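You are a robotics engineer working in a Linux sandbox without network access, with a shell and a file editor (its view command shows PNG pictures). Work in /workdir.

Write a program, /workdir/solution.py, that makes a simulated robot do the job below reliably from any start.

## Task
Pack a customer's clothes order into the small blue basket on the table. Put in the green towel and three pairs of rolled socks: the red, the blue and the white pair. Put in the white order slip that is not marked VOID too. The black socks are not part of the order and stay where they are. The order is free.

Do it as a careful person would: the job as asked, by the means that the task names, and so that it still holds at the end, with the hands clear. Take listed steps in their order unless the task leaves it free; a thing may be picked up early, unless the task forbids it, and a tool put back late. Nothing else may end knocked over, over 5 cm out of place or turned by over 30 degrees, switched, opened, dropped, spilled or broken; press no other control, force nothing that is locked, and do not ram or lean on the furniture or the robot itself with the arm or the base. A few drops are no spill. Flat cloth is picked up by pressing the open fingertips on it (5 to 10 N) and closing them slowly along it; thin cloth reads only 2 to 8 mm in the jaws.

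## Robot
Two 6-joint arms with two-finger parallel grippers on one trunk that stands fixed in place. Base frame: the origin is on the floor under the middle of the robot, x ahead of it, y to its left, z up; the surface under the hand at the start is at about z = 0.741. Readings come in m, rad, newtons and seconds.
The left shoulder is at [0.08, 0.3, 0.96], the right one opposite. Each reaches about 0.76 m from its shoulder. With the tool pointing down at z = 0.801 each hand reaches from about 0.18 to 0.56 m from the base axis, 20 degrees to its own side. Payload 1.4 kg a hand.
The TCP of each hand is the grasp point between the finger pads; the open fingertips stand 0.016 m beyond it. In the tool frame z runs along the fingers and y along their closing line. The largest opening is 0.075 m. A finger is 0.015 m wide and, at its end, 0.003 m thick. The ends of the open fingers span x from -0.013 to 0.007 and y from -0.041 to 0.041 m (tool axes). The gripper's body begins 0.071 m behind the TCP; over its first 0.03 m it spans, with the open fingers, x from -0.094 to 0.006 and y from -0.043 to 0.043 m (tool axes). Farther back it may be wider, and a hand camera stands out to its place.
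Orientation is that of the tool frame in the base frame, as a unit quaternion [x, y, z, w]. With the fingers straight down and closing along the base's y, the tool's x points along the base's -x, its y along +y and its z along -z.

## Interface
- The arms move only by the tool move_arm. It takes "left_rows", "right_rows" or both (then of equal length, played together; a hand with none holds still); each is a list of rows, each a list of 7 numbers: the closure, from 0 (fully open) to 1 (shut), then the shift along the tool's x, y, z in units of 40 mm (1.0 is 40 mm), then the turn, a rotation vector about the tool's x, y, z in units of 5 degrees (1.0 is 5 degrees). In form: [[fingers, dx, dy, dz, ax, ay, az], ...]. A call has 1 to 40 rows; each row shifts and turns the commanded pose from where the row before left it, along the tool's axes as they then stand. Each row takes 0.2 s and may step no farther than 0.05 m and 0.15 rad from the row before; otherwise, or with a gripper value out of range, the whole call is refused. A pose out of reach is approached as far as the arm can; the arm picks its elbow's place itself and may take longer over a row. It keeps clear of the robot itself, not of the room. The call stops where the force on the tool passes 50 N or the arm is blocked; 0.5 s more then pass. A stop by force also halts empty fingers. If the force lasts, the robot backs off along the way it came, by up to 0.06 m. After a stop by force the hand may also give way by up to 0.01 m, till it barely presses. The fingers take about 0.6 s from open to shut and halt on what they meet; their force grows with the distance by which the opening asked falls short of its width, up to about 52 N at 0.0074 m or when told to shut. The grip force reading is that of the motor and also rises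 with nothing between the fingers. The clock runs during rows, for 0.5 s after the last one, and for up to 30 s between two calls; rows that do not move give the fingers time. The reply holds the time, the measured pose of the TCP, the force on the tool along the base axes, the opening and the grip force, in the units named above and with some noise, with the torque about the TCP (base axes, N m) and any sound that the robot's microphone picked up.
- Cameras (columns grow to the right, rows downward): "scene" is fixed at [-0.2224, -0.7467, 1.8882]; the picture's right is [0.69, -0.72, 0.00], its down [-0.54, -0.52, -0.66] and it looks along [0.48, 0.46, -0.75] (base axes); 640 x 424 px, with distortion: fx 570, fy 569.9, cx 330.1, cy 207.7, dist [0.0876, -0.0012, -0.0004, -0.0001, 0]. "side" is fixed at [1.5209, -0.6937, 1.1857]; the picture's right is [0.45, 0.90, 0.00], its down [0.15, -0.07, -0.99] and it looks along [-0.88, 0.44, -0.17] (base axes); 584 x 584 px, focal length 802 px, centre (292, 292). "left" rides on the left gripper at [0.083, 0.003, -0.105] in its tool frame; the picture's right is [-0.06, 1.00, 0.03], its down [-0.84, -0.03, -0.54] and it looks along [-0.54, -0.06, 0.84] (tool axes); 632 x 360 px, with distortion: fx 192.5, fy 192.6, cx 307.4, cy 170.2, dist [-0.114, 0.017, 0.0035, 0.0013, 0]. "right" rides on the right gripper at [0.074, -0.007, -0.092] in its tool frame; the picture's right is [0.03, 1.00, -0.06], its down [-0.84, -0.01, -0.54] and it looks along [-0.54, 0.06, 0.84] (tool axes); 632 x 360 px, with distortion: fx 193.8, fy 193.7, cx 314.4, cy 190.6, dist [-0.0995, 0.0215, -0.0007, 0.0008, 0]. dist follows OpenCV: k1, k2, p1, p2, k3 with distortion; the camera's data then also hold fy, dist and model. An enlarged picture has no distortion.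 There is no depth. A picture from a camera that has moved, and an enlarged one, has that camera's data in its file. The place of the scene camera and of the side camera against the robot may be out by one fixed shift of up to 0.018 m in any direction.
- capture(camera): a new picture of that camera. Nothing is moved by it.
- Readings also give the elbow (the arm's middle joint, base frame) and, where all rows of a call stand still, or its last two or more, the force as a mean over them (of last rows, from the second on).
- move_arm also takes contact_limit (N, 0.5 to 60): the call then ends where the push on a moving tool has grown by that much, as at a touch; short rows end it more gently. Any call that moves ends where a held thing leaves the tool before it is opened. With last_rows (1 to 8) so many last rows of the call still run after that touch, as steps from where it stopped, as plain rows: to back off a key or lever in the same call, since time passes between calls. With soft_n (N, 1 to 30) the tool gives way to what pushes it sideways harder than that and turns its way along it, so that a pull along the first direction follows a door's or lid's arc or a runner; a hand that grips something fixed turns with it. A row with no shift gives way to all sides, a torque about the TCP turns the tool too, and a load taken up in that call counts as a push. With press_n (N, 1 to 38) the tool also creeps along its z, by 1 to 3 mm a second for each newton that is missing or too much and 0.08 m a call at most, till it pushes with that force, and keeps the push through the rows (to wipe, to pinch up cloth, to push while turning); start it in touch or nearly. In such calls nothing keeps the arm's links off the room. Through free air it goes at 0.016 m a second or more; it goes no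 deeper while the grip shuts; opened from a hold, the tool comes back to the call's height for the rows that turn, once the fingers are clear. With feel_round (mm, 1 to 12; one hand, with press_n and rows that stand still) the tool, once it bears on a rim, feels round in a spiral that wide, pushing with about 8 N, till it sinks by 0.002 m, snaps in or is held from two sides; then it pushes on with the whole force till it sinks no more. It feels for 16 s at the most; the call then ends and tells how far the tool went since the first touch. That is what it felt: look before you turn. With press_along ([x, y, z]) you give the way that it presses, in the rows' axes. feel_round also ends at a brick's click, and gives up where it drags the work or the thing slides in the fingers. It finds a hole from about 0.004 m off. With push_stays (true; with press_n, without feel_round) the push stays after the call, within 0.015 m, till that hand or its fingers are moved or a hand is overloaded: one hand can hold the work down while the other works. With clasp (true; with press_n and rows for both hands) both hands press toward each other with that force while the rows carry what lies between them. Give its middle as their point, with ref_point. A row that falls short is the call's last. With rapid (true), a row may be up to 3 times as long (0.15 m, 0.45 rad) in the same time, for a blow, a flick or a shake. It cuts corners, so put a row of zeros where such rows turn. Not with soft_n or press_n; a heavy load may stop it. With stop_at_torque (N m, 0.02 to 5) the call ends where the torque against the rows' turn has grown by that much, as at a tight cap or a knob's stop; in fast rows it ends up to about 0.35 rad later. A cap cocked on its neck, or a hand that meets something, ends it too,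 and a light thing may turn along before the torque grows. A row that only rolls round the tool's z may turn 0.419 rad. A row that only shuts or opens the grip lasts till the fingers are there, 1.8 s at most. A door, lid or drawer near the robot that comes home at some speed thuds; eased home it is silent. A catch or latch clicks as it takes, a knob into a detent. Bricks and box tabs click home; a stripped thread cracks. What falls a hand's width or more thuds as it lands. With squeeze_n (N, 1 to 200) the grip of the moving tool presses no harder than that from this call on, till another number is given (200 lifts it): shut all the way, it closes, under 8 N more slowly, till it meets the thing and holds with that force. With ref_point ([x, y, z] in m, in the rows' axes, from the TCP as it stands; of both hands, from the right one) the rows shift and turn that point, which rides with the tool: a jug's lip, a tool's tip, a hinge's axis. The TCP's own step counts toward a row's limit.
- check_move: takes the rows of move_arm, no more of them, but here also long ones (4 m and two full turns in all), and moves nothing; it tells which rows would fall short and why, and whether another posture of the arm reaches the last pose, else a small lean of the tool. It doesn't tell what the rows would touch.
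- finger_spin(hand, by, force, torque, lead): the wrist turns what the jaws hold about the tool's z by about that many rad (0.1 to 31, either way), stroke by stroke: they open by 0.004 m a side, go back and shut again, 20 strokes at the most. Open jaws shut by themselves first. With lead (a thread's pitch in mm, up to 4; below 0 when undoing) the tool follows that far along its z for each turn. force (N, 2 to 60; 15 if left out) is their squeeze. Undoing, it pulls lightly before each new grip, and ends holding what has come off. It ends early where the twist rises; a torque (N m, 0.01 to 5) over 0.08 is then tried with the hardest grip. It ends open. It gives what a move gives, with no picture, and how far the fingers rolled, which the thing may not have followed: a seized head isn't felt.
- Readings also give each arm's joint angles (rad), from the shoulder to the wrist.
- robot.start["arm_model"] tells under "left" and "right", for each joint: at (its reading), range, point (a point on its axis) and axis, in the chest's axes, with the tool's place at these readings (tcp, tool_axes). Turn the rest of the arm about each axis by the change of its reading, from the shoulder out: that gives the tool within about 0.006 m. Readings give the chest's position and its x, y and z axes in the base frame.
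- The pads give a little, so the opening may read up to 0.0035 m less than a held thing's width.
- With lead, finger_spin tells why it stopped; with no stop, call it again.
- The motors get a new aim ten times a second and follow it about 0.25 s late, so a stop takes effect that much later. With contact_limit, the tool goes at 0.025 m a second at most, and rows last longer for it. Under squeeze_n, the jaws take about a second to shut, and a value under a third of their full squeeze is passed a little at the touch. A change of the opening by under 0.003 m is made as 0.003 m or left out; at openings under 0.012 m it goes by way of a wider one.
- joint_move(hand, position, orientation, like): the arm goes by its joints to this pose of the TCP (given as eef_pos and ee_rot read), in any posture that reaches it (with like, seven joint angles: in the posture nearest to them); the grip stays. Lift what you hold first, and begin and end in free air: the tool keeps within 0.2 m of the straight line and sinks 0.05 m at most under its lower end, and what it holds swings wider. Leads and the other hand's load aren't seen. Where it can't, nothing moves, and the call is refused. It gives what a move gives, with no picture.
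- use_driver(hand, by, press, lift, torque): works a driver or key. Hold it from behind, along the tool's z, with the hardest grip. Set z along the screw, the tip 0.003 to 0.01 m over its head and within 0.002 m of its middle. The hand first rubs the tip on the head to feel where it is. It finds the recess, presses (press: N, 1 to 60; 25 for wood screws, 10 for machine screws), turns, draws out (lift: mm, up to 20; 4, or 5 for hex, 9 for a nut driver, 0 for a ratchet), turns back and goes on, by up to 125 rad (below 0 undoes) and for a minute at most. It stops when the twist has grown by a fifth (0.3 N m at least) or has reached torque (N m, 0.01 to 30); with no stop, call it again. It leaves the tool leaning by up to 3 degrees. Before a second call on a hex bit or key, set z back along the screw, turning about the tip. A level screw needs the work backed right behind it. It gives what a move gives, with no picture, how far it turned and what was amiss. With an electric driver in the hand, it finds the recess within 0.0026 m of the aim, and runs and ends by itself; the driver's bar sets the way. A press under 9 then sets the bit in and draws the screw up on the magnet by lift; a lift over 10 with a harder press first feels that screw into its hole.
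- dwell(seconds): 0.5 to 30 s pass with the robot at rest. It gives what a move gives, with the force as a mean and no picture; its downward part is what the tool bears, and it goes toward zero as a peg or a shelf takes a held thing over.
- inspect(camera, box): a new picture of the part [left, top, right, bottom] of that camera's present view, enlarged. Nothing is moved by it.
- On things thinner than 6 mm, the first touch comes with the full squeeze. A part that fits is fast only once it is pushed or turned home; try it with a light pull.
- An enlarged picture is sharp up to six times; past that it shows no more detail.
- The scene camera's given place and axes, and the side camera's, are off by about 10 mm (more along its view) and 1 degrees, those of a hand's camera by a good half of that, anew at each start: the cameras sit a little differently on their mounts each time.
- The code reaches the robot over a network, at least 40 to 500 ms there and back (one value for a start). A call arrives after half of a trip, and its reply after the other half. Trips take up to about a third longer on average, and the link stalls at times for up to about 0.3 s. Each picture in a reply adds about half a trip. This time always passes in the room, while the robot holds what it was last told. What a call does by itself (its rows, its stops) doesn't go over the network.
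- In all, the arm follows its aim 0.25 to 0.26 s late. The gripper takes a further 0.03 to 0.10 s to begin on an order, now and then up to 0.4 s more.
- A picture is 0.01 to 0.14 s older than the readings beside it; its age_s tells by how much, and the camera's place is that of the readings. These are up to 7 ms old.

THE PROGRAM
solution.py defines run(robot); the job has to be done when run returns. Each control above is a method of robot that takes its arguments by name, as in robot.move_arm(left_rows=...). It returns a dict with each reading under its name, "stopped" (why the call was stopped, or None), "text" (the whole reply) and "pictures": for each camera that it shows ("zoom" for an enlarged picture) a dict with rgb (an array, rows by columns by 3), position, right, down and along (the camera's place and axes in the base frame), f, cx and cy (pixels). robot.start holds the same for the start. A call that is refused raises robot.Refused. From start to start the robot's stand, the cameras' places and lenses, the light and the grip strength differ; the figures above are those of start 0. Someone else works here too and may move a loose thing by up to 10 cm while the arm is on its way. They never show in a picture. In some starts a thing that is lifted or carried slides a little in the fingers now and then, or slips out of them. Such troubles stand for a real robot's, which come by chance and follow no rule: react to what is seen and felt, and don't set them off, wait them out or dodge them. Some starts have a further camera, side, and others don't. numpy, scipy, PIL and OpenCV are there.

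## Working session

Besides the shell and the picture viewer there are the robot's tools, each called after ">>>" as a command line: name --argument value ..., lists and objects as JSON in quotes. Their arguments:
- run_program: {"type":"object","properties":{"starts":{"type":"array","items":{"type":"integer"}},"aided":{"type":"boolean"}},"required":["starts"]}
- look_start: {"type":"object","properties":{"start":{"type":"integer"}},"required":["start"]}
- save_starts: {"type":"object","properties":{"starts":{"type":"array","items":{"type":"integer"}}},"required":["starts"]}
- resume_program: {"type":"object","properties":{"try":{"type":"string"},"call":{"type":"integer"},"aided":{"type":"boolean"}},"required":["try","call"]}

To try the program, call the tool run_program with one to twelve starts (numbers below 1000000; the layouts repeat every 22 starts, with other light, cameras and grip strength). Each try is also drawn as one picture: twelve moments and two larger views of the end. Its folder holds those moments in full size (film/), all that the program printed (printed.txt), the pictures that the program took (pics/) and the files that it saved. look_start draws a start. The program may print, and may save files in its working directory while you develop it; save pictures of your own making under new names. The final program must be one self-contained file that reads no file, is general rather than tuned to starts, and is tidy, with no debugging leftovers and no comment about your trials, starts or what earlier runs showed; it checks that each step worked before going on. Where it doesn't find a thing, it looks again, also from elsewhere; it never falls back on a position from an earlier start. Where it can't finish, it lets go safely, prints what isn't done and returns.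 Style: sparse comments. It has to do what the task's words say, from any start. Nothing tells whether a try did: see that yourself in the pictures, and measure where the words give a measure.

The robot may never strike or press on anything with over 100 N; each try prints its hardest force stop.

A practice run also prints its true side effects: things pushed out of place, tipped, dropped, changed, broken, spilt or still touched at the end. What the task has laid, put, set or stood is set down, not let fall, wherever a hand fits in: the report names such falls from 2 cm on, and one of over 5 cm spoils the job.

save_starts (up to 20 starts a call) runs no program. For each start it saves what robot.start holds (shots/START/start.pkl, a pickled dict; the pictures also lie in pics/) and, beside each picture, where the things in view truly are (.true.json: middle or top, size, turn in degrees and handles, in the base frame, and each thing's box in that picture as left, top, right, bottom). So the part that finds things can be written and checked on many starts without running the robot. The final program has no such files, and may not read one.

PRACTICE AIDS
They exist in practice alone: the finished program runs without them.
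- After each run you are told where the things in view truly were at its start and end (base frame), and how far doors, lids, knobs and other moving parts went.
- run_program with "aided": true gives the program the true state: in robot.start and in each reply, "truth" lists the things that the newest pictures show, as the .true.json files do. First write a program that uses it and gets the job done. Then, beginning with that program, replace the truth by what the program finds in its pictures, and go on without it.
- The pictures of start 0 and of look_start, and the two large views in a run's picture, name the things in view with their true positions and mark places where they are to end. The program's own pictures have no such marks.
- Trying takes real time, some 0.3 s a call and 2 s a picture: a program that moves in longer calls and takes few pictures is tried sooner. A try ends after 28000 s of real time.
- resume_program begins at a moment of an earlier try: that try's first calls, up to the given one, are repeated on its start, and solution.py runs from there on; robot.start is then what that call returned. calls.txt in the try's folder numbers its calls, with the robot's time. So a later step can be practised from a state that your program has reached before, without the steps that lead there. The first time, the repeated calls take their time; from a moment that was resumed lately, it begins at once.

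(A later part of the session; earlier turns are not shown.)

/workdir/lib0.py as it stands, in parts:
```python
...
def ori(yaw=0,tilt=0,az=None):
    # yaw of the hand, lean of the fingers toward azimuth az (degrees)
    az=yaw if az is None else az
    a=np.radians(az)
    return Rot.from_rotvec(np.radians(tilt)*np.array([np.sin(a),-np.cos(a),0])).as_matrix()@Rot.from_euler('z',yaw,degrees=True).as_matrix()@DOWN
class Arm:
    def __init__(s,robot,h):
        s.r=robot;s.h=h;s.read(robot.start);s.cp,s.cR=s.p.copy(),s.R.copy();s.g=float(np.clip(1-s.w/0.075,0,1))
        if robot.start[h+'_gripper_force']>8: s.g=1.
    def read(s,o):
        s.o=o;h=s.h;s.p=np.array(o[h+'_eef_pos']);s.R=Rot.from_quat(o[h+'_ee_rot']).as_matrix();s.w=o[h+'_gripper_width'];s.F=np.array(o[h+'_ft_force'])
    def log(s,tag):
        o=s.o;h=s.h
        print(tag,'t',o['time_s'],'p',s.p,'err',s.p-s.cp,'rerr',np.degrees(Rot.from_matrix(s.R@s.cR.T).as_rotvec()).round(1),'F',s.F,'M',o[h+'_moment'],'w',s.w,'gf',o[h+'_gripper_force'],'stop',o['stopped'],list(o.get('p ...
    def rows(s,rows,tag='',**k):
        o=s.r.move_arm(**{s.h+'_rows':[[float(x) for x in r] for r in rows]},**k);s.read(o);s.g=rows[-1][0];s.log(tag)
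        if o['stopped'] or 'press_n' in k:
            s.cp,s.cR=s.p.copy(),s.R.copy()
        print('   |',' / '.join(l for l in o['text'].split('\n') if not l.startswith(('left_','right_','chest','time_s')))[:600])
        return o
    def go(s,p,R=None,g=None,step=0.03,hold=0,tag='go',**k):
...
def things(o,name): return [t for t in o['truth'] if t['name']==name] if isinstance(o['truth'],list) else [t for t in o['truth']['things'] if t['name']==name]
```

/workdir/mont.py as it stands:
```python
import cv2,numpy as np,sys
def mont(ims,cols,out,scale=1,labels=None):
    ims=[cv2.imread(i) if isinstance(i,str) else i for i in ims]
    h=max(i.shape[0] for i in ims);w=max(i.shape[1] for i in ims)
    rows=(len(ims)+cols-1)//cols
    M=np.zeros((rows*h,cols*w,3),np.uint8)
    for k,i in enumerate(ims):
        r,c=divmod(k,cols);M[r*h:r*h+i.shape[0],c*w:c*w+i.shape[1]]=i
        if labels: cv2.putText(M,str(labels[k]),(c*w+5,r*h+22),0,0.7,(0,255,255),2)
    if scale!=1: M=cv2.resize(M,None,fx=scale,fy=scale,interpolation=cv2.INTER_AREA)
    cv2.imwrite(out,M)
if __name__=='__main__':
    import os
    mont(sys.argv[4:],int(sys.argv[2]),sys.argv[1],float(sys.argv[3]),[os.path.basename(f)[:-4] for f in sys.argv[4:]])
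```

```bash
cd /workdir; ls -R runs/003_start0 | head -60; head -c 7000 runs/003_start0/printed.txt; cat runs/003_start0/calls.txt | cut -c1-200
```

```text
runs/003_start0:
calls.txt
film
film.png
pics
printed.txt
solution.py

runs/003_start0/film:
00_0s.png
01_5s.png
02_5s.png
03_12s.png
04_19s.png
05_19s.png
06_26s.png
07_26s.png
08_34s.png
09_40s.png
10_40s.png
11_44s.png

runs/003_start0/pics:
000_left.json
000_left.png
000_right.json
000_right.png
000_scene.json
000_scene.png
000_side.json
000_side.png
013_side.json
013_side.png
024_side.json
024_side.png
<class 'list'>
-6.788974574438747
go t 2.1 p [ 0.4389 -0.5155  0.864 ] err [-0.0012  0.0021  0.002 ] rerr [-0.2 -0.3  0. ] F [-5.6  3.9 -0.3] M [0.01, -0.03, 0.0] w 0.0561 gf 0.0 stop None []
   | right joints allow a turn about the tool's z of: [2.443, -1.745]
time_s: 2.1
left_eef_pos: [0.3962, 0.2974, 0.8933]
left_ee_rot: [0.005, 1.0, -0.004, -0.001]
left_ft_force: [0.7, 0.5, 0.9]
left_mean force: [-0.28, -0.1, 0.09]
left_moment: [0.01, 0.01, 0.0]
left_gripper_width: 0.075
left_gripper_force: 0.0
left_joint angles: [0.005, 0.457, 0.0, 1.607, 1.079, 1.564, -0.005]
left_elbow: [0.197, 0.2988, 1.197]
right_eef_pos: [0.4389, -0.5155, 0.864]
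right_ee_rot: [0.059, 0.998, -0.002, 0.003]
right_ft_force: [-5.6, 3.9, -0.3]
right_mean force: [-6.85, 4.13, -0.82]
right_moment: [0.01, -0.03, 0.0]
right_gripper_width: 0.0561
right_gripper_force: 0.0
right_joint angles: [-0.482, 0.88, 0.0, 1.025, 1.227, 1.571, -0.363]
right_elbow: [0.2582, -0.4029, 1.128]
right joints allow a turn about the tool's z of: [2.443, -1.745]
chest position: [-0.0, 0.0, 0.96]
chest axes: [[1.0, 0.0, 0.0], [0.0, 1.0, 0.0], [0.0, 0.0, 1.0]]
dict_keys(['stopped', 'text', 'time_s', 'left_eef_pos', 'left_ee_rot', 'left_ft_force', 'left_mean force', 'left_moment', 'left_gripper_width', 'left_gripper_force', 'left_joint angles', 'left_elbow', 'right_eef_pos', 'right_ee_rot', 'right_ft_force', 'right_mean force', 'right_moment', 'right_gripper_width', 'right_gripper_force', 'right_joint angles', 'right_elbow', "right joints allow a turn about the tool's z of", 'chest position', 'chest axes', 'truth', 'pictures'])
go t 3.6 p [ 0.4389 -0.5155  0.864 ] err [-0.0012  0.0021  0.002 ] rerr [-0.2 -0.3  0. ] F [-6.4  3.7 -0.9] M [-0.03, -0.06, -0.05] w 0.0561 gf 0.2 stop None []
   | right joints allow a turn about the tool's z of: [2.443, -1.745]
go t 5.4 p [ 0.4433 -0.5173  0.7925] err [0.0032 0.0003 0.0055] rerr [-0.4 -0.6  0. ] F [-0.5  1.   1.3] M [0.02, 0.02, 0.0] w 0.0561 gf 0.1 stop None []
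   | right joints allow a turn about the tool's z of: [2.443, -1.745]
go t 8.0 p [ 0.4436 -0.5183  0.7644] err [ 0.0035 -0.0007  0.0274] rerr [-0.4 -0.7  0. ] F [ 0.  -0.2  0.7] M [0.0, -0.02, 0.02] w 0.0561 gf 0.0 stop stopped in row 9 (right hand): the force on the tool changed by as much as was asked; the commanded pose now lies on the row's line, as far along as the tool got []
   | right joints allow a turn about the tool's z of: [2.443, -1.745] / stopped in row 9 (right hand): the force on the tool changed by as much as was asked; the commanded pose now lies on the row's line, as far along as the tool got
still t 9.4 p [ 0.4436 -0.5183  0.7644] err [0. 0. 0.] rerr [0. 0. 0.] F [ 0.   0.7 -0.4] M [0.03, -0.02, -0.01] w 0.0561 gf 0.0 stop None []
   | right joints allow a turn about the tool's z of: [2.443, -1.745]
press t 11.9 p [ 0.4454 -0.5194  0.7638] err [ 0.0018 -0.0011 -0.0006] rerr [-0.3 -0.4 -0. ] F [-1.7  0.7  6.2] M [0.12, -0.03, 0.01] w 0.0561 gf 0.0 stop None []
   | right joints allow a turn about the tool's z of: [2.443, -1.745]
pinch t 16.5 p [ 0.4505 -0.5213  0.7608] err [ 0.0051 -0.0019 -0.003 ] rerr [-0.3 -1.1  0.1] F [ 1.7  0.2 11.1] M [-0.09, -0.17, 0.08] w 0.0 gf 38.5 stop None []
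   | right joints allow a turn about the tool's z of: [2.443, -1.745]
[{'name': 'order slip', 'centre': [0.464, -0.551, 0.741], 'corners': [[0.396, -0.588, 0.741], [0.521, -0.604, 0.741], [0.532, -0.515, 0.741], [0.407, -0.499, 0.741]], 'top_z': 0.742, 'own_corners': [[0.521, -0.604, 0.741], [0.532, -0.515, 0.741], [0.407, -0.499, 0.741], [0.396, -0.588, 0.741]], 'lies_open': 1.0}]
go t 18.9 p [ 0.4414 -0.5162  0.7729] err [-0.0091  0.0051 -0.0379] rerr [ 1.4  2.7 -0.1] F [ 0.2  0.4 -2.3] M [-0.01, -0.04, 0.0] w 0.0 gf 38.2 stop None []
   | right joints allow a turn about the tool's z of: [2.443, -1.745]
[{'name': 'order slip', 'centre': [0.458, -0.547, 0.742], 'corners': [[0.39, -0.586, 0.741], [0.516, -0.598, 0.741], [0.525, -0.508, 0.741], [0.399, -0.497, 0.741]], 'top_z': 0.742, 'own_corners': [[0.516, -0.598, 0.741], [0.525, -0.508, 0.741], [0.399, -0.497, 0.741], [0.39, -0.586, 0.741]], 'lies_open': 1.0}]
go t 20.8 p [ 0.4463 -0.5185  0.8564] err [-0.0042  0.0028 -0.0344] rerr [ 1.4  2.4 -0.1] F [ 2.2 -0.9 -0.9] M [0.02, -0.06, 0.03] w 0.0 gf 38.2 stop None []
   | right joints allow a turn about the tool's z of: [2.443, -1.745]
[{'name': 'order slip', 'centre': [0.458, -0.547, 0.742], 'corners': [[0.39, -0.586, 0.741], [0.516, -0.598, 0.741], [0.525, -0.508, 0.741], [0.399, -0.497, 0.741]], 'top_z': 0.742, 'own_corners': [[0.516, -0.598, 0.741], [0.525, -0.508, 0.741], [0.399, -0.497, 0.741], [0.39, -0.586, 0.741]], 'lies_open': 1.0}]
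go t 23.2 p [0.4541 0.3009 0.7995] err [-0.0019 -0.0041  0.0025] rerr [-0.3  0.  -0.1] F [-5.1  0.1  0.1] M [0.0, 0.04, 0.02] w 0.075 gf 0.1 stop None []
   | left joints allow a turn about the tool's z of: [2.094, -2.094]
go t 26.4 p [0.4599 0.3026 0.7661] err [ 0.0039 -0.0024  0.0291] rerr [-0.3 -0.9  0.1] F [ 0.8 -0.3  1.3] M [0.0, 0.08, 0.03] w 0.075 gf 0.0 stop stopped in row 12 (left hand): the force on the tool changed by as much as was asked; the commanded pose now lies on the row's line, as far along as the tool got []
   | left joints allow a turn about the tool's z of: [2.094, -2.094] / stopped in row 12 (left hand): the force on the tool changed by as much as was asked; the commanded pose now lies on the row's line, as far along as the tool got
press t 28.8 p [0.4602 0.3027 0.7631] err [ 0.0003  0.0001 -0.003 ] rerr [ 0.  -0.1  0. ] F [-1.4 -0.8  8. ] M [0.02, -0.01, 0.04] w 0.075 gf 0.0 stop None []
   | left joints allow a turn about the tool's z of: [2.094, -2.094]
pinch t 33.5 p [0.4638 0.3026 0.7623] err [ 0.0036 -0.0001 -0.0008] rerr [ 0.  -0.3  0. ] F [-3.4 -0.5 10.4] M [-0.02, -0.04, 0.02] w 0.0093 gf 50.3 stop None []
   | left joints allow a turn about the tool's z of: [2.094, -2.094]
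go t 36.3 p [0.4572 0.3022 0.7889] err [-0.0066 -0.0004 -0.0334] rerr [-0.   1.4 -0.1] F [ 4.1 -0.1 -3.2] M [0.03, -0.02, -0.01] w 0.009 gf 48.8 stop None []
   | left joints allow a turn about the tool's z of: [2.094, -2.094]
[{'name': 'green towel', 'centre': [0.455, 0.306, 0.752], 'corners': [[0.331, 0.457, 0.75], [0.317, 0.164, 0.744], [0.593, 0.163, 0.744], [0.607, 0.438, 0.744]], 'top_z': 0.797, 'own_corners': [[0.317, 0.164, 0.744], [0.331, 0.456, 0.744], [0.331, 0.457, 0.75], [0.317, 0.165, 0.75]], 'lies_open': 0.4}]
go t 39.6 p [0.4606 0.303  0.9889] err [-0.0032  0.0004 -0.0334] rerr [0.  2.1 0. ] F [ 0.8  0.3 -1.5] M [-0.01, -0.01, -0.02] w 0.009 gf 47.9 stop None []
   | left joints allow a turn about the tool's z of: [2.094, -2.094]
[{'name': 'green towel', 'centre': [0.465, 0.306, 0.896], 'corners': [[0.34, 0.281, 0.9], [0.575, 0.269, 0.931], [0.58, 0.292, 0.927], [0.359, 0.342, 0.859]], 'top_z': 1.006, 'own_corners': [[0.41, 0.317, 0.776], [0.398, 0.34, 0.779], [0.397, 0.361, 0.793], [0.408, 0.307, 0.792]], 'lies_open': 0.11}]
go t 43.4 p [0.4649 0.3022 1.2321] err [ 01 2.1 s move_arm
2 3.6 s move_arm
3 5.4 s move_arm
4 8.0 s move_arm
5 9.4 s move_arm
6 11.9 s move_arm
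7 16.5 s move_arm
8 18.9 s move_arm
9 20.8 s move_arm
10 21.0 s capture
11 23.2 s move_arm
12 26.4 s move_arm
13 28.8 s move_arm
14 33.5 s move_arm
15 36.3 s move_arm
16 39.6 s move_arm
17 43.4 s move_arm
18 43.7 s capture
```

View /workdir/runs/003_start0/film.png

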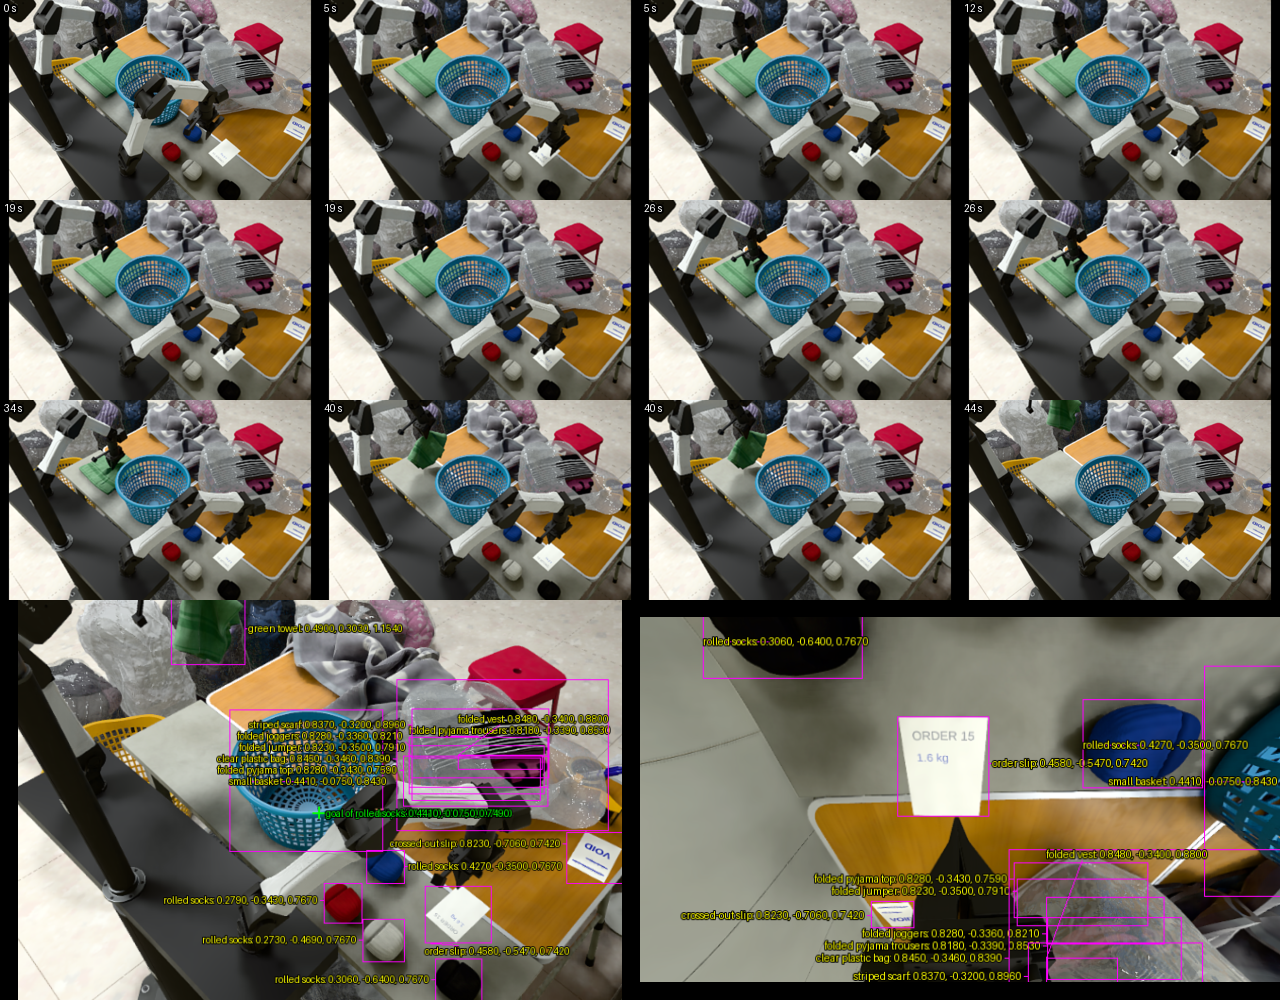

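```bash
cd /workdir; python3 - <<'E'
s=open('lib0.py').read()
s=s.replace("s.cp,s.cR=s.p.copy(),s.R.copy()\n        print('   |'","s.cp=s.p.copy()\n        if 0: print('   |'")
s=s.replace("'stop',o['stopped'],list(o.get('pictures',{})))","'stop',(o['stopped'] or '')[:90])")
s+='''
SH=[]
def shot(robot,cam,tag='',box=None):
    o=robot.capture(camera=cam) if box is None else robot.inspect(camera=cam,box=box)
    o['tag']=tag;o['cam']=cam;SH.append(o);return o
def dump(): pickle.dump(SH,open('shots.pkl','wb'))
'''
open('lib0.py','w').write(s)
E
cat > e2.py <<'E'
def run(robot):
    a=Arm(robot,'right');S=robot.start;S['tag']='start';S['cam']='right';SH.append(S)
    sl=things(S,'order slip')[0];c=np.array(sl['centre']);z=c[2]
    B=np.array(things(S,'small basket')[0]['centre'])
    socks=sorted([np.array(t['centre']) for t in things(S,'rolled socks')],key=lambda p:-p[1])
    m=np.array([c[0]-0.1,c[1]+0.03,z])
    a.go([a.p[0]-.02,min(a.p[1],B[1]-0.33),a.p[2]])
    for dp,R in [((0,0,.28),ori(0)),((0,0,.28),ori(45)),((0,0,.28),ori(-45)),((0,0,.28),ori(0,20)),((0,0.1,.3),ori(30,20)),((0,-0.1,.2),ori(0)),((0,0,.15),ori(0)),((0,0,.15),ori(-90)),((0,0,.15),ori(-90,20,90)),((0,0,.15),ori(0)),((0,0,.15),ori(80)),((0,0,.15),ori(80,20,90)),((-.08,0,.15),ori(0)),((0.07,-.03,.1),ori(0,10))]:
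        a.go(m+dp,R,hold=1);shot(robot,'right')
    o=shot(robot,'right','zoom',[200,50,430,250]);print({k:(v if k!='rgb' else v.shape) for k,v in o['pictures']['zoom'].items()})
    o=shot(robot,'right','zoom',[0,0,632,360]);print({k:(v if k!='rgb' else v.shape) for k,v in o['pictures']['zoom'].items()})
    p=socks[2]
    a.go(p+[0,0,0.14],ori(-90),hold=1);shot(robot,'right','sock')
    a.go(p+[0,0,0.07],hold=1);shot(robot,'right','sock')
    a.go(p+[0,0,0.0],step=0.005,contact_limit=12);o=shot(robot,'right','sock');print(things(o,'rolled socks'))
    a.rows([[1,0,0,0,0,0,0]],'close',squeeze_n=20);o=shot(robot,'right','sock');print(things(o,'rolled socks'))
    a.go(p+[0,0,0.1],hold=1);o=shot(robot,'right','sock');print(things(o,'rolled socks'))
    dump()
E
cat lib0.py e2.py > solution.py
```

```text
(no output)
```

>>> run_program --starts '[0,2,9,15]' --aided true

```text
start 0: the program ran to its end; ended at 68 s after 41 calls; force stops 0; side effects: socks is still touched; picture: runs/004_start0/film.png
truly, at the start (base frame, m): order slip middle [0.46, -0.52, 0.742], its own corners [[0.518, -0.572, 0.741], [0.528, -0.483, 0.741], [0.403, -0.468, 0.741], [0.392, -0.557, 0.741]], 100% lying open; small basket middle [0.441, -0.075, 0.843], turned 87.0 degrees; green towel middle [0.456, 0.305, 0.747], its own corners [[0.294, 0.154, 0.744], [0.31, 0.471, 0.744], [0.311, 0.471, 0.75], [0.294, 0.154, 0.75]], 53% lying open; rolled socks middle [0.279, -0.343, 0.767]; rolled socks middle [0.427, -0.35, 0.767]; rolled socks middle [0.273, -0.469, 0.767]; rolled socks middle [0.306, -0.64, 0.767]
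truly, at the end (base frame, m): order slip middle [0.46, -0.52, 0.742], its own corners [[0.518, -0.572, 0.741], [0.528, -0.483, 0.741], [0.403, -0.468, 0.741], [0.392, -0.557, 0.741]], 100% lying open; small basket middle [0.441, -0.075, 0.843], turned 87.0 degrees; green towel middle [0.456, 0.305, 0.747], its own corners [[0.294, 0.154, 0.744], [0.31, 0.471, 0.744], [0.311, 0.471, 0.75], [0.294, 0.154, 0.75]], 53% lying open; rolled socks middle [0.279, -0.343, 0.767]; rolled socks middle [0.427, -0.35, 0.767]; rolled socks middle [0.258, -0.462, 0.85]; rolled socks middle [0.306, -0.64, 0.767]
', 'centre': [0.279, -0.343, 0.767], 'corners': [[0.248, -0.371, 0.784], [0.301, -0.378, 0.751], [0.311, -0.314, 0.751], [0.256, -0.306, 0.751]], 'top_z': 0.795}, {'name': 'rolled socks', 'centre': [0.427, -0.35, 0.767], 'corners': [[0.398, -0.319, 0.751], [0.401, -0.384, 0.784], [0.455, -0.381, 0.751], [0.452, -0.316, 0.751]], 'top_z': 0.795}, {'name': 'rolled socks', 'centre': [0.262, -0.465, 0.767], 'corners': [[0.237, -0.43, 0.752], [0.232, -0.495, 0.751], [0.287, -0.499, 0.783], [0.292, -0.435, 0.751]], 'top_z': 0.795}, {'name': 'rolled socks', 'centre': [0.306, -0.64, 0.767], 'corners': [[0.277, -0.608, 0.751], [0.28, -0.673, 0.784], [0.335, -0.671, 0.751], [0.332, -0.606, 0.751]], 'top_z': 0.795}]
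close t 64.5 p [ 0.2603 -0.4616  0.7597] err [-0.0127  0.0074 -0.0073] rerr [-0.5  3.2  0.8] F [-2.6 -0.7 10.3] M [-0.24, 0.01, 0.06] w 0.0319 gf 12.6 stop 
[{'name': 'rolled socks', 'centre': [0.279, -0.343, 0.767], 'corners': [[0.248, -0.371, 0.784], [0.301, -0.378, 0.751], [0.311, -0.314, 0.751], [0.256, -0.306, 0.751]], 'top_z': 0.795}, {'name': 'rolled socks', 'centre': [0.427, -0.35, 0.767], 'corners': [[0.398, -0.319, 0.751], [0.401, -0.384, 0.784], [0.455, -0.381, 0.751], [0.452, -0.316, 0.751]], 'top_z': 0.795}, {'name': 'rolled socks', 'centre': [0.249, -0.463, 0.767], 'corners': [[0.241, -0.507, 0.768], [0.257, -0.508, 0.767], [0.277, -0.435, 0.751], [0.222, -0.431, 0.753]], 'top_z': 0.797}, {'name': 'rolled socks', 'centre': [0.306, -0.64, 0.767], 'corners': [[0.277, -0.608, 0.751], [0.28, -0.673, 0.784], [0.335, -0.671, 0.751], [0.332, -0.606, 0.751]], 'top_z': 0.795}]
go t 67.2 p [ 0.269  -0.4594  0.845 ] err [-0.004   0.0096 -0.022 ] rerr [-0.   0.6 -0. ] F [-2.2  1.9 -3.3] M [-0.1, 0.01, 0.08] w 0.0186 gf 16.7 stop 
[{'name': 'rolled socks', 'centre': [0.279, -0.343, 0.767], 'corners': [[0.248, -0.371, 0.784], [0.301, -0.378, 0.751], [0.311, -0.314, 0.751], [0.256, -0.306, 0.751]], 'top_z': 0.795}, {'name': 'rolled socks', 'centre': [0.427, -0.35, 0.767], 'corners': [[0.398, -0.319, 0.751], [0.401, -0.384, 0.784], [0.455, -0.381, 0.751], [0.452, -0.316, 0.751]], 'top_z': 0.795}, {'name': 'rolled socks', 'centre': [0.258, -0.462, 0.851], 'corners': [[0.253, -0.506, 0.853], [0.264, -0.507, 0.852], [0.286, -0.437, 0.835], [0.249, -0.417, 0.849]], 'top_z': 0.881}, {'name': 'rolled socks', 'centre': [0.306, -0.64, 0.767], 'corners': [[0.277, -0.608, 0.751], [0.28, -0.673, 0.784], [0.335, -0.671, 0.751], [0.332, -0.606, 0.751]], 'top_z': 0.795}]

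start 2: the program ran to its end; ended at 60 s after 41 calls; force stops 0; side effects: socks is still touched; picture: runs/004_start2/film.png
truly, at the start (base frame, m): order slip middle [0.506, -0.317, 0.662], its own corners [[0.561, -0.362, 0.662], [0.566, -0.281, 0.662], [0.452, -0.272, 0.662], [0.446, -0.354, 0.662]], 100% lying open; small basket middle [0.468, 0.085, 0.758], turned 90.0 degrees; green towel middle [0.464, 0.43, 0.667], its own corners [[0.324, 0.286, 0.665], [0.325, 0.574, 0.665], [0.325, 0.574, 0.67], [0.325, 0.286, 0.67]], 53% lying open; rolled socks middle [0.334, -0.165, 0.686]; rolled socks middle [0.468, -0.165, 0.686]; rolled socks middle [0.334, -0.28, 0.686]; rolled socks middle [0.372, -0.433, 0.686]
truly, at the end (base frame, m): order slip middle [0.506, -0.317, 0.662], its own corners [[0.561, -0.362, 0.662], [0.566, -0.281, 0.662], [0.452, -0.272, 0.662], [0.446, -0.354, 0.662]], 100% lying open; small basket middle [0.468, 0.085, 0.758], turned 90.0 degrees; green towel middle [0.464, 0.43, 0.667], its own corners [[0.324, 0.286, 0.665], [0.325, 0.574, 0.665], [0.325, 0.574, 0.67], [0.325, 0.286, 0.67]], 53% lying open; rolled socks middle [0.334, -0.165, 0.686]; rolled socks middle [0.468, -0.165, 0.686]; rolled socks middle [0.332, -0.278, 0.778]; rolled socks middle [0.372, -0.433, 0.686]
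me': 'rolled socks', 'centre': [0.334, -0.165, 0.686], 'corners': [[0.307, -0.192, 0.701], [0.356, -0.196, 0.671], [0.361, -0.138, 0.671], [0.312, -0.133, 0.671]], 'top_z': 0.711}, {'name': 'rolled socks', 'centre': [0.468, -0.165, 0.686], 'corners': [[0.44, -0.138, 0.671], [0.447, -0.197, 0.701], [0.496, -0.192, 0.671], [0.49, -0.133, 0.671]], 'top_z': 0.711}, {'name': 'rolled socks', 'centre': [0.334, -0.28, 0.686], 'corners': [[0.308, -0.251, 0.671], [0.31, -0.31, 0.701], [0.359, -0.308, 0.671], [0.358, -0.25, 0.671]], 'top_z': 0.711}, {'name': 'rolled socks', 'centre': [0.372, -0.433, 0.686], 'corners': [[0.345, -0.406, 0.671], [0.35, -0.465, 0.701], [0.4, -0.46, 0.671], [0.394, -0.401, 0.671]], 'top_z': 0.711}]
close t 57.7 p [ 0.3351 -0.2803  0.6874] err [ 0.0011 -0.0003  0.0014] rerr [-0.1 -0.6 -0. ] F [1.  0.  1.3] M [-0.01, 0.07, 0.01] w 0.0203 gf 14.7 stop 
[{'name': 'rolled socks', 'centre': [0.334, -0.165, 0.686], 'corners': [[0.307, -0.192, 0.701], [0.356, -0.196, 0.671], [0.361, -0.138, 0.671], [0.312, -0.133, 0.671]], 'top_z': 0.711}, {'name': 'rolled socks', 'centre': [0.468, -0.165, 0.686], 'corners': [[0.44, -0.138, 0.671], [0.447, -0.197, 0.701], [0.496, -0.192, 0.671], [0.49, -0.133, 0.671]], 'top_z': 0.711}, {'name': 'rolled socks', 'centre': [0.337, -0.279, 0.686], 'corners': [[0.33, -0.321, 0.686], [0.342, -0.32, 0.686], [0.358, -0.25, 0.671], [0.328, -0.237, 0.686]], 'top_z': 0.714}, {'name': 'rolled socks', 'centre': [0.372, -0.433, 0.686], 'corners': [[0.345, -0.406, 0.671], [0.35, -0.465, 0.701], [0.4, -0.46, 0.671], [0.394, -0.401, 0.671]], 'top_z': 0.711}]
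go t 59.5 p [ 0.3296 -0.2797  0.7809] err [-0.0044  0.0003 -0.0051] rerr [-0.1  0.9  0.2] F [-0.2  0.  -2.3] M [-0.01, -0.03, 0.02] w 0.0187 gf 16.1 stop 
[{'name': 'rolled socks', 'centre': [0.334, -0.165, 0.686], 'corners': [[0.307, -0.192, 0.701], [0.356, -0.196, 0.671], [0.361, -0.138, 0.671], [0.312, -0.133, 0.671]], 'top_z': 0.711}, {'name': 'rolled socks', 'centre': [0.468, -0.165, 0.686], 'corners': [[0.44, -0.138, 0.671], [0.447, -0.197, 0.701], [0.496, -0.192, 0.671], [0.49, -0.133, 0.671]], 'top_z': 0.711}, {'name': 'rolled socks', 'centre': [0.332, -0.278, 0.778], 'corners': [[0.325, -0.32, 0.778], [0.336, -0.32, 0.778], [0.354, -0.251, 0.763], [0.323, -0.237, 0.777]], 'top_z': 0.805}, {'name': 'rolled socks', 'centre': [0.372, -0.433, 0.686], 'corners': [[0.345, -0.406, 0.671], [0.35, -0.465, 0.701], [0.4, -0.46, 0.671], [0.394, -0.401, 0.671]], 'top_z': 0.711}]

start 9: the program ran to its end; ended at 55 s after 41 calls; force stops 0; side effects: socks is still touched; picture: runs/004_start9/film.png
truly, at the start (base frame, m): order slip middle [0.488, -0.433, 0.743], its own corners [[0.543, -0.488, 0.742], [0.558, -0.4, 0.742], [0.434, -0.378, 0.742], [0.418, -0.466, 0.742]], 100% lying open; small basket middle [0.493, 0.012, 0.846], turned 84.0 degrees; green towel middle [0.529, 0.39, 0.748], its own corners [[0.359, 0.249, 0.745], [0.393, 0.564, 0.745], [0.393, 0.564, 0.751], [0.36, 0.249, 0.751]], 53% lying open; rolled socks middle [0.317, -0.246, 0.768]; rolled socks middle [0.464, -0.262, 0.768]; rolled socks middle [0.304, -0.372, 0.768]; rolled socks middle [0.328, -0.544, 0.768]
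truly, at the end (base frame, m): order slip middle [0.488, -0.433, 0.743], its own corners [[0.543, -0.488, 0.742], [0.558, -0.4, 0.742], [0.434, -0.378, 0.742], [0.418, -0.466, 0.742]], 100% lying open; small basket middle [0.493, 0.012, 0.846], turned 84.0 degrees; green towel middle [0.529, 0.39, 0.748], its own corners [[0.359, 0.249, 0.745], [0.393, 0.564, 0.745], [0.393, 0.564, 0.751], [0.36, 0.249, 0.751]], 53% lying open; rolled socks middle [0.317, -0.246, 0.768]; rolled socks middle [0.464, -0.262, 0.768]; rolled socks middle [0.3, -0.368, 0.861]; rolled socks middle [0.328, -0.544, 0.768]
cks', 'centre': [0.317, -0.246, 0.768], 'corners': [[0.284, -0.272, 0.785], [0.338, -0.283, 0.752], [0.35, -0.219, 0.752], [0.297, -0.209, 0.752]], 'top_z': 0.796}, {'name': 'rolled socks', 'centre': [0.464, -0.262, 0.768], 'corners': [[0.437, -0.229, 0.752], [0.437, -0.294, 0.785], [0.491, -0.294, 0.752], [0.492, -0.229, 0.752]], 'top_z': 0.796}, {'name': 'rolled socks', 'centre': [0.304, -0.372, 0.768], 'corners': [[0.28, -0.337, 0.752], [0.275, -0.402, 0.785], [0.329, -0.406, 0.752], [0.334, -0.341, 0.752]], 'top_z': 0.796}, {'name': 'rolled socks', 'centre': [0.328, -0.544, 0.768], 'corners': [[0.301, -0.511, 0.752], [0.3, -0.576, 0.785], [0.355, -0.577, 0.752], [0.356, -0.512, 0.752]], 'top_z': 0.796}]
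close t 52.6 p [ 0.2976 -0.365   0.7571] err [-0.0064  0.007  -0.0109] rerr [-0.2  1.   0.3] F [-3.7 -0.5  6. ] M [-0.04, 0.05, -0.04] w 0.0299 gf 12.7 stop 
[{'name': 'rolled socks', 'centre': [0.317, -0.246, 0.768], 'corners': [[0.284, -0.272, 0.785], [0.338, -0.283, 0.752], [0.35, -0.219, 0.752], [0.297, -0.209, 0.752]], 'top_z': 0.796}, {'name': 'rolled socks', 'centre': [0.464, -0.262, 0.768], 'corners': [[0.437, -0.229, 0.752], [0.437, -0.294, 0.785], [0.491, -0.294, 0.752], [0.492, -0.229, 0.752]], 'top_z': 0.796}, {'name': 'rolled socks', 'centre': [0.298, -0.37, 0.769], 'corners': [[0.275, -0.336, 0.753], [0.288, -0.414, 0.769], [0.314, -0.405, 0.752], [0.309, -0.325, 0.769]], 'top_z': 0.799}, {'name': 'rolled socks', 'centre': [0.328, -0.544, 0.768], 'corners': [[0.301, -0.511, 0.752], [0.3, -0.576, 0.785], [0.355, -0.577, 0.752], [0.356, -0.512, 0.752]], 'top_z': 0.796}]
go t 54.4 p [ 0.3006 -0.3651  0.8497] err [-0.0034  0.0069 -0.0183] rerr [-0.2  0.5  0.2] F [ 3.2 -2.  -2.2] M [0.02, 0.05, 0.01] w 0.0233 gf 14.6 stop 
[{'name': 'rolled socks', 'centre': [0.317, -0.246, 0.768], 'corners': [[0.284, -0.272, 0.785], [0.338, -0.283, 0.752], [0.35, -0.219, 0.752], [0.297, -0.209, 0.752]], 'top_z': 0.796}, {'name': 'rolled socks', 'centre': [0.464, -0.262, 0.768], 'corners': [[0.437, -0.229, 0.752], [0.437, -0.294, 0.785], [0.491, -0.294, 0.752], [0.492, -0.229, 0.752]], 'top_z': 0.796}, {'name': 'rolled socks', 'centre': [0.3, -0.368, 0.861], 'corners': [[0.28, -0.334, 0.845], [0.292, -0.413, 0.861], [0.306, -0.415, 0.861], [0.311, -0.323, 0.861]], 'top_z': 0.891}, {'name': 'rolled socks', 'centre': [0.328, -0.544, 0.768], 'corners': [[0.301, -0.511, 0.752], [0.3, -0.576, 0.785], [0.355, -0.577, 0.752], [0.356, -0.512, 0.752]], 'top_z': 0.796}]

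start 15: the program ran to its end; ended at 54 s after 41 calls; force stops 0; side effects: socks is still touched; picture: runs/004_start15/film.png
truly, at the start (base frame, m): order slip middle [0.487, -0.431, 0.761], its own corners [[0.545, -0.485, 0.761], [0.557, -0.394, 0.761], [0.429, -0.376, 0.761], [0.417, -0.467, 0.761]], 100% lying open; small basket middle [0.474, 0.024, 0.868], turned 86.0 degrees; green towel middle [0.496, 0.411, 0.767], its own corners [[0.328, 0.26, 0.764], [0.35, 0.583, 0.764], [0.35, 0.583, 0.77], [0.329, 0.26, 0.77]], 53% lying open; rolled socks middle [0.305, -0.247, 0.788]; rolled socks middle [0.456, -0.257, 0.788]; rolled socks middle [0.296, -0.376, 0.788]; rolled socks middle [0.328, -0.551, 0.788]
truly, at the end (base frame, m): order slip middle [0.487, -0.431, 0.761], its own corners [[0.545, -0.485, 0.761], [0.557, -0.394, 0.761], [0.429, -0.376, 0.761], [0.417, -0.467, 0.761]], 100% lying open; small basket middle [0.474, 0.024, 0.868], turned 86.0 degrees; green towel middle [0.496, 0.411, 0.767], its own corners [[0.328, 0.26, 0.764], [0.35, 0.583, 0.764], [0.35, 0.583, 0.77], [0.329, 0.26, 0.77]], 53% lying open; rolled socks middle [0.305, -0.247, 0.788]; rolled socks middle [0.456, -0.257, 0.788]; rolled socks middle [0.298, -0.395, 0.894]; rolled socks middle [0.328, -0.551, 0.788]
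ntre': [0.305, -0.247, 0.788], 'corners': [[0.272, -0.275, 0.805], [0.327, -0.283, 0.771], [0.338, -0.218, 0.771], [0.282, -0.209, 0.771]], 'top_z': 0.816}, {'name': 'rolled socks', 'centre': [0.456, -0.257, 0.788], 'corners': [[0.427, -0.224, 0.771], [0.429, -0.291, 0.805], [0.484, -0.289, 0.771], [0.482, -0.223, 0.771]], 'top_z': 0.816}, {'name': 'rolled socks', 'centre': [0.295, -0.376, 0.787], 'corners': [[0.267, -0.342, 0.771], [0.267, -0.409, 0.805], [0.322, -0.409, 0.771], [0.323, -0.343, 0.771]], 'top_z': 0.816}, {'name': 'rolled socks', 'centre': [0.328, -0.551, 0.788], 'corners': [[0.299, -0.518, 0.771], [0.301, -0.584, 0.805], [0.356, -0.583, 0.771], [0.355, -0.517, 0.771]], 'top_z': 0.816}]
close t 52.4 p [ 0.2931 -0.3569  0.7755] err [ 0.0002  0.0004 -0.0003] rerr [-0.1 -0.2  0.2] F [0.5 0.2 0.3] M [-0.01, -0.02, 0.01] w 0.0281 gf 12.1 stop 
[{'name': 'rolled socks', 'centre': [0.305, -0.247, 0.788], 'corners': [[0.272, -0.275, 0.805], [0.327, -0.283, 0.771], [0.338, -0.218, 0.771], [0.282, -0.209, 0.771]], 'top_z': 0.816}, {'name': 'rolled socks', 'centre': [0.456, -0.257, 0.788], 'corners': [[0.427, -0.224, 0.771], [0.429, -0.291, 0.805], [0.484, -0.289, 0.771], [0.482, -0.223, 0.771]], 'top_z': 0.816}, {'name': 'rolled socks', 'centre': [0.295, -0.376, 0.788], 'corners': [[0.287, -0.329, 0.789], [0.284, -0.422, 0.788], [0.302, -0.423, 0.788], [0.304, -0.33, 0.789]], 'top_z': 0.819}, {'name': 'rolled socks', 'centre': [0.328, -0.551, 0.788], 'corners': [[0.299, -0.518, 0.771], [0.301, -0.584, 0.805], [0.356, -0.583, 0.771], [0.355, -0.517, 0.771]], 'top_z': 0.816}]
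go t 54.1 p [ 0.297  -0.3754  0.8822] err [ 0.001   0.0006 -0.0058] rerr [0.1 0.2 0.2] F [ 3.7 -0.8 -0.4] M [-0.05, 0.06, -0.08] w 0.0233 gf 16.7 stop 
[{'name': 'rolled socks', 'centre': [0.305, -0.247, 0.788], 'corners': [[0.272, -0.275, 0.805], [0.327, -0.283, 0.771], [0.338, -0.218, 0.771], [0.282, -0.209, 0.771]], 'top_z': 0.816}, {'name': 'rolled socks', 'centre': [0.456, -0.257, 0.788], 'corners': [[0.427, -0.224, 0.771], [0.429, -0.291, 0.805], [0.484, -0.289, 0.771], [0.482, -0.223, 0.771]], 'top_z': 0.816}, {'name': 'rolled socks', 'centre': [0.298, -0.395, 0.894], 'corners': [[0.292, -0.348, 0.895], [0.289, -0.441, 0.894], [0.306, -0.442, 0.893], [0.307, -0.348, 0.895]], 'top_z': 0.924}, {'name': 'rolled socks', 'centre': [0.328, -0.551, 0.788], 'corners': [[0.299, -0.518, 0.771], [0.301, -0.584, 0.805], [0.356, -0.583, 0.771], [0.355, -0.517, 0.771]], 'top_z': 0.816}]
```

```bash
cd /workdir; grep -v "^\[{" runs/004_start0/printed.txt | cut -c1-330; grep -v "^\[{" runs/004_start15/printed.txt | tail -4| cut -c1-250; ls runs/004_start0 runs/004_start0/pics | tr '\n' ' '; python3 mont.py v/a.png 4 0.75 $(ls runs/004_start0/pics/*right.png | tail -20)
```

```text
go t 0.9 p [ 0.3629 -0.4067  0.885 ] err [ 0.0018  0.0021 -0.0025] rerr [ 0.1  0.5 -0. ] F [ 7.9 -0.5  1. ] M [0.04, 0.08, -0.04] w 0.075 gf 0.0 stop 
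go t 3.0 p [ 0.3611 -0.4787  1.0058] err [ 0.0011  0.0113 -0.0162] rerr [-0.3 -0.5  0.1] F [-1.6  1.5 -1.8] M [-0.05, -0.03, -0.03] w 0.075 gf 0.0 stop 
go t 6.2 p [ 0.3575 -0.4835  1.0033] err [-0.0025  0.0065 -0.0187] rerr [-0.1  0.5 -0.5] F [ 3.5 -2.3  1.9] M [-0.03, 0.04, -0.03] w 0.075 gf 0.1 stop 
go t 11.0 p [ 0.3591 -0.4796  1.0059] err [-0.0009  0.0104 -0.0161] rerr [-0.4 -0.4  0.6] F [ 1.8 -1.2  1.4] M [0.02, 0.04, -0.02] w 0.075 gf 0.0 stop 
go t 14.3 p [ 0.3599 -0.4814  1.0046] err [-0.0001  0.0086 -0.0174] rerr [-0.3  0.5 -0.2] F [ 3.4 -0.8  2. ] M [-0.01, 0.04, -0.06] w 0.075 gf 0.0 stop 
go t 17.1 p [ 0.3612 -0.3835  1.0246] err [ 0.0012  0.0065 -0.0174] rerr [-0.4 -0.  -0.3] F [ 2.4 -1.3  1.1] M [-0.08, 0.04, -0.04] w 0.075 gf 0.1 stop 
go t 20.2 p [ 0.3591 -0.5767  0.9279] err [-0.0009  0.0133 -0.0141] rerr [ 0.2 -0.7  0.8] F [-5.1  4.8 -1.7] M [0.04, -0.03, 0.08] w 0.075 gf 0.0 stop 
go t 22.5 p [ 0.36   -0.4833  0.872 ] err [ 0.      0.0067 -0.02  ] rerr [0.6 0.1 0.3] F [ 3.8 -2.  -1. ] M [0.05, 0.01, 0.05] w 0.075 gf 0.1 stop 
go t 27.2 p [ 0.3606 -0.4796  0.8736] err [ 0.0006  0.0104 -0.0184] rerr [0.3 0.2 0.6] F [ 3.3 -2.5  0. ] M [0.02, 0.04, 0.03] w 0.075 gf 0.0 stop 
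go t 29.6 p [ 0.3596 -0.4812  0.8779] err [-0.0004  0.0088 -0.0141] rerr [-0.7  0.1  0. ] F [-2.3  3.4  0.4] M [-0.09, 0.05, -0.02] w 0.075 gf 0.0 stop 
go t 34.5 p [ 0.359  -0.4819  0.8729] err [-0.001   0.0081 -0.0191] rerr [ 0.6  0.2 -0.3] F [ 2.5 -3.2 -0.1] M [0.06, -0.02, -0.05] w 0.075 gf 0.1 stop 
go t 38.8 p [ 0.3592 -0.4805  0.8733] err [-0.0008  0.0095 -0.0187] rerr [ 0.5  0.5 -0.2] F [ 3.5 -2.2  0. ] M [0.02, 0.03, -0.04] w 0.075 gf 0.0 stop 
go t 41.2 p [ 0.3591 -0.4803  0.8769] err [-0.0009  0.0097 -0.0151] rerr [-0.7 -0.4  0.3] F [-3.5  3.3 -0.1] M [-0.03, 0.01, -0.03] w 0.075 gf 0.1 stop 
go t 45.8 p [ 0.2802 -0.48    0.8736] err [ 0.0002  0.01   -0.0184] rerr [0.5 0.2 0.6] F [-0.2  1.5  0.3] M [0.02, 0.05, -0.01] w 0.075 gf 0.0 stop 
go t 48.5 p [ 0.4262 -0.5144  0.8301] err [-0.0038  0.0056 -0.0119] rerr [-0.6 -0.2  0.3] F [-1.2  0.2  0.8] M [-0.01, 0.07, 0.06] w 0.075 gf 0.1 stop 
{'position': array([ 0.3375, -0.521 ,  0.9075]), 'right': array([-0.0404,  0.9983,  0.0412]), 'down': array([0.7341, 0.0017, 0.679 ]), 'along': array([ 0.6778,  0.0577, -0.733 ]), 'f': 322.1, 'cx': 315.3, 'cy': 253.8, 'age_s': 0.054, 'rgb': (357, 632, 3)}
{'position': array([ 0.3375, -0.521 ,  0.9075]), 'right': array([-0.0404,  0.9983,  0.0412]), 'down': array([0.7341, 0.0017, 0.679 ]), 'along': array([ 0.6778,  0.0577, -0.733 ]), 'f': 175.2, 'cx': 315.8, 'cy': 190.1, 'age_s': 0.05, 'rgb': (357, 632, 3)}
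go t 54.2 p [ 0.2744 -0.4602  0.8905] err [ 0.0014  0.0088 -0.0165] rerr [-0.1 -0.4  0.6] F [-0.5  1.9 -0.5] M [-0.08, -0.04, -0.03] w 0.075 gf 0.0 stop 
go t 56.3 p [ 0.2718 -0.4598  0.8247] err [-0.0012  0.0092 -0.0123] rerr [-0.2 -0.5  0.5] F [-1.1  0.2  2. ] M [0.04, 0.0, 0.02] w 0.075 gf 0.0 stop 
go t 60.4 p [ 0.2733 -0.4617  0.7616] err [ 0.0003  0.0073 -0.0054] rerr [-0.2 -0.3  0.3] F [-2.9  0.7  9. ] M [-0.13, 0.2, 0.02] w 0.075 gf 0.1 stop 
close t 64.5 p [ 0.2603 -0.4616  0.7597] err [-0.0127  0.0074 -0.0073] rerr [-0.5  3.2  0.8] F [-2.6 -0.7 10.3] M [-0.24, 0.01, 0.06] w 0.0319 gf 12.6 stop 
go t 67.2 p [ 0.269  -0.4594  0.845 ] err [-0.004   0.0096 -0.022 ] rerr [-0.   0.6 -0. ] F [-2.2  1.9 -3.3] M [-0.1, 0.01, 0.08] w 0.0186 gf 16.7 stop 
go t 44.9 p [ 0.2938 -0.358   0.8289] err [-0.0022  0.018  -0.0291] rerr [-0.5 -0.6  0.6] F [ 0.3 -0.3  2.4] M [-0.05, 0.08, 0.05] w 0.075 gf 0.0 stop 
go t 48.6 p [ 0.2929 -0.3573  0.7758] err [-0.0031  0.0187 -0.0122] rerr [-0.2 -0.   0.6] F [ 1.1 -1.4  0.5] M [-0.01, 0.07, 0.0] w 0.075 gf 0.1 stop stopped in row 15 (right hand): the force on the tool changed by as much as was asked; the
close t 52.4 p [ 0.2931 -0.3569  0.7755] err [ 0.0002  0.0004 -0.0003] rerr [-0.1 -0.2  0.2] F [0.5 0.2 0.3] M [-0.01, -0.02, 0.01] w 0.0281 gf 12.1 stop 
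go t 54.1 p [ 0.297  -0.3754  0.8822] err [ 0.001   0.0006 -0.0058] rerr [0.1 0.2 0.2] F [ 3.7 -0.8 -0.4] M [-0.05, 0.06, -0.08] w 0.0233 gf 16.7 stop 
runs/004_start0: calls.txt film film.png pics printed.txt shots.pkl solution.py  runs/004_start0/pics: 000_left.json 000_left.png 000_right.json 000_right.png 000_scene.json 000_scene.png 000_side.json 000_side.png 003_right.json 003_right.png 006_right.json 006_right.png 008_right.json 008_right.png 011_right.json 011_right.png 014_right.json 014_right.png 016_right.json 016_right.png 019_right.json 019_right.png 021_right.json 021_right.png 024_right.json 024_right.png 027_right.json 027_right.png 029_right.json 029_right.png 032_right.json 032_right.png 034_right.json 034_right.png 037_right.json 037_right.png 038_zoom.json 038_zoom.png 039_zoom.json 039_zoom.png 042_right.json 042_right.png 044_right.json 044_right.png 047_right.json 047_right.png 049_right.json 049_right.png 052_right.json 052_right.png 
```

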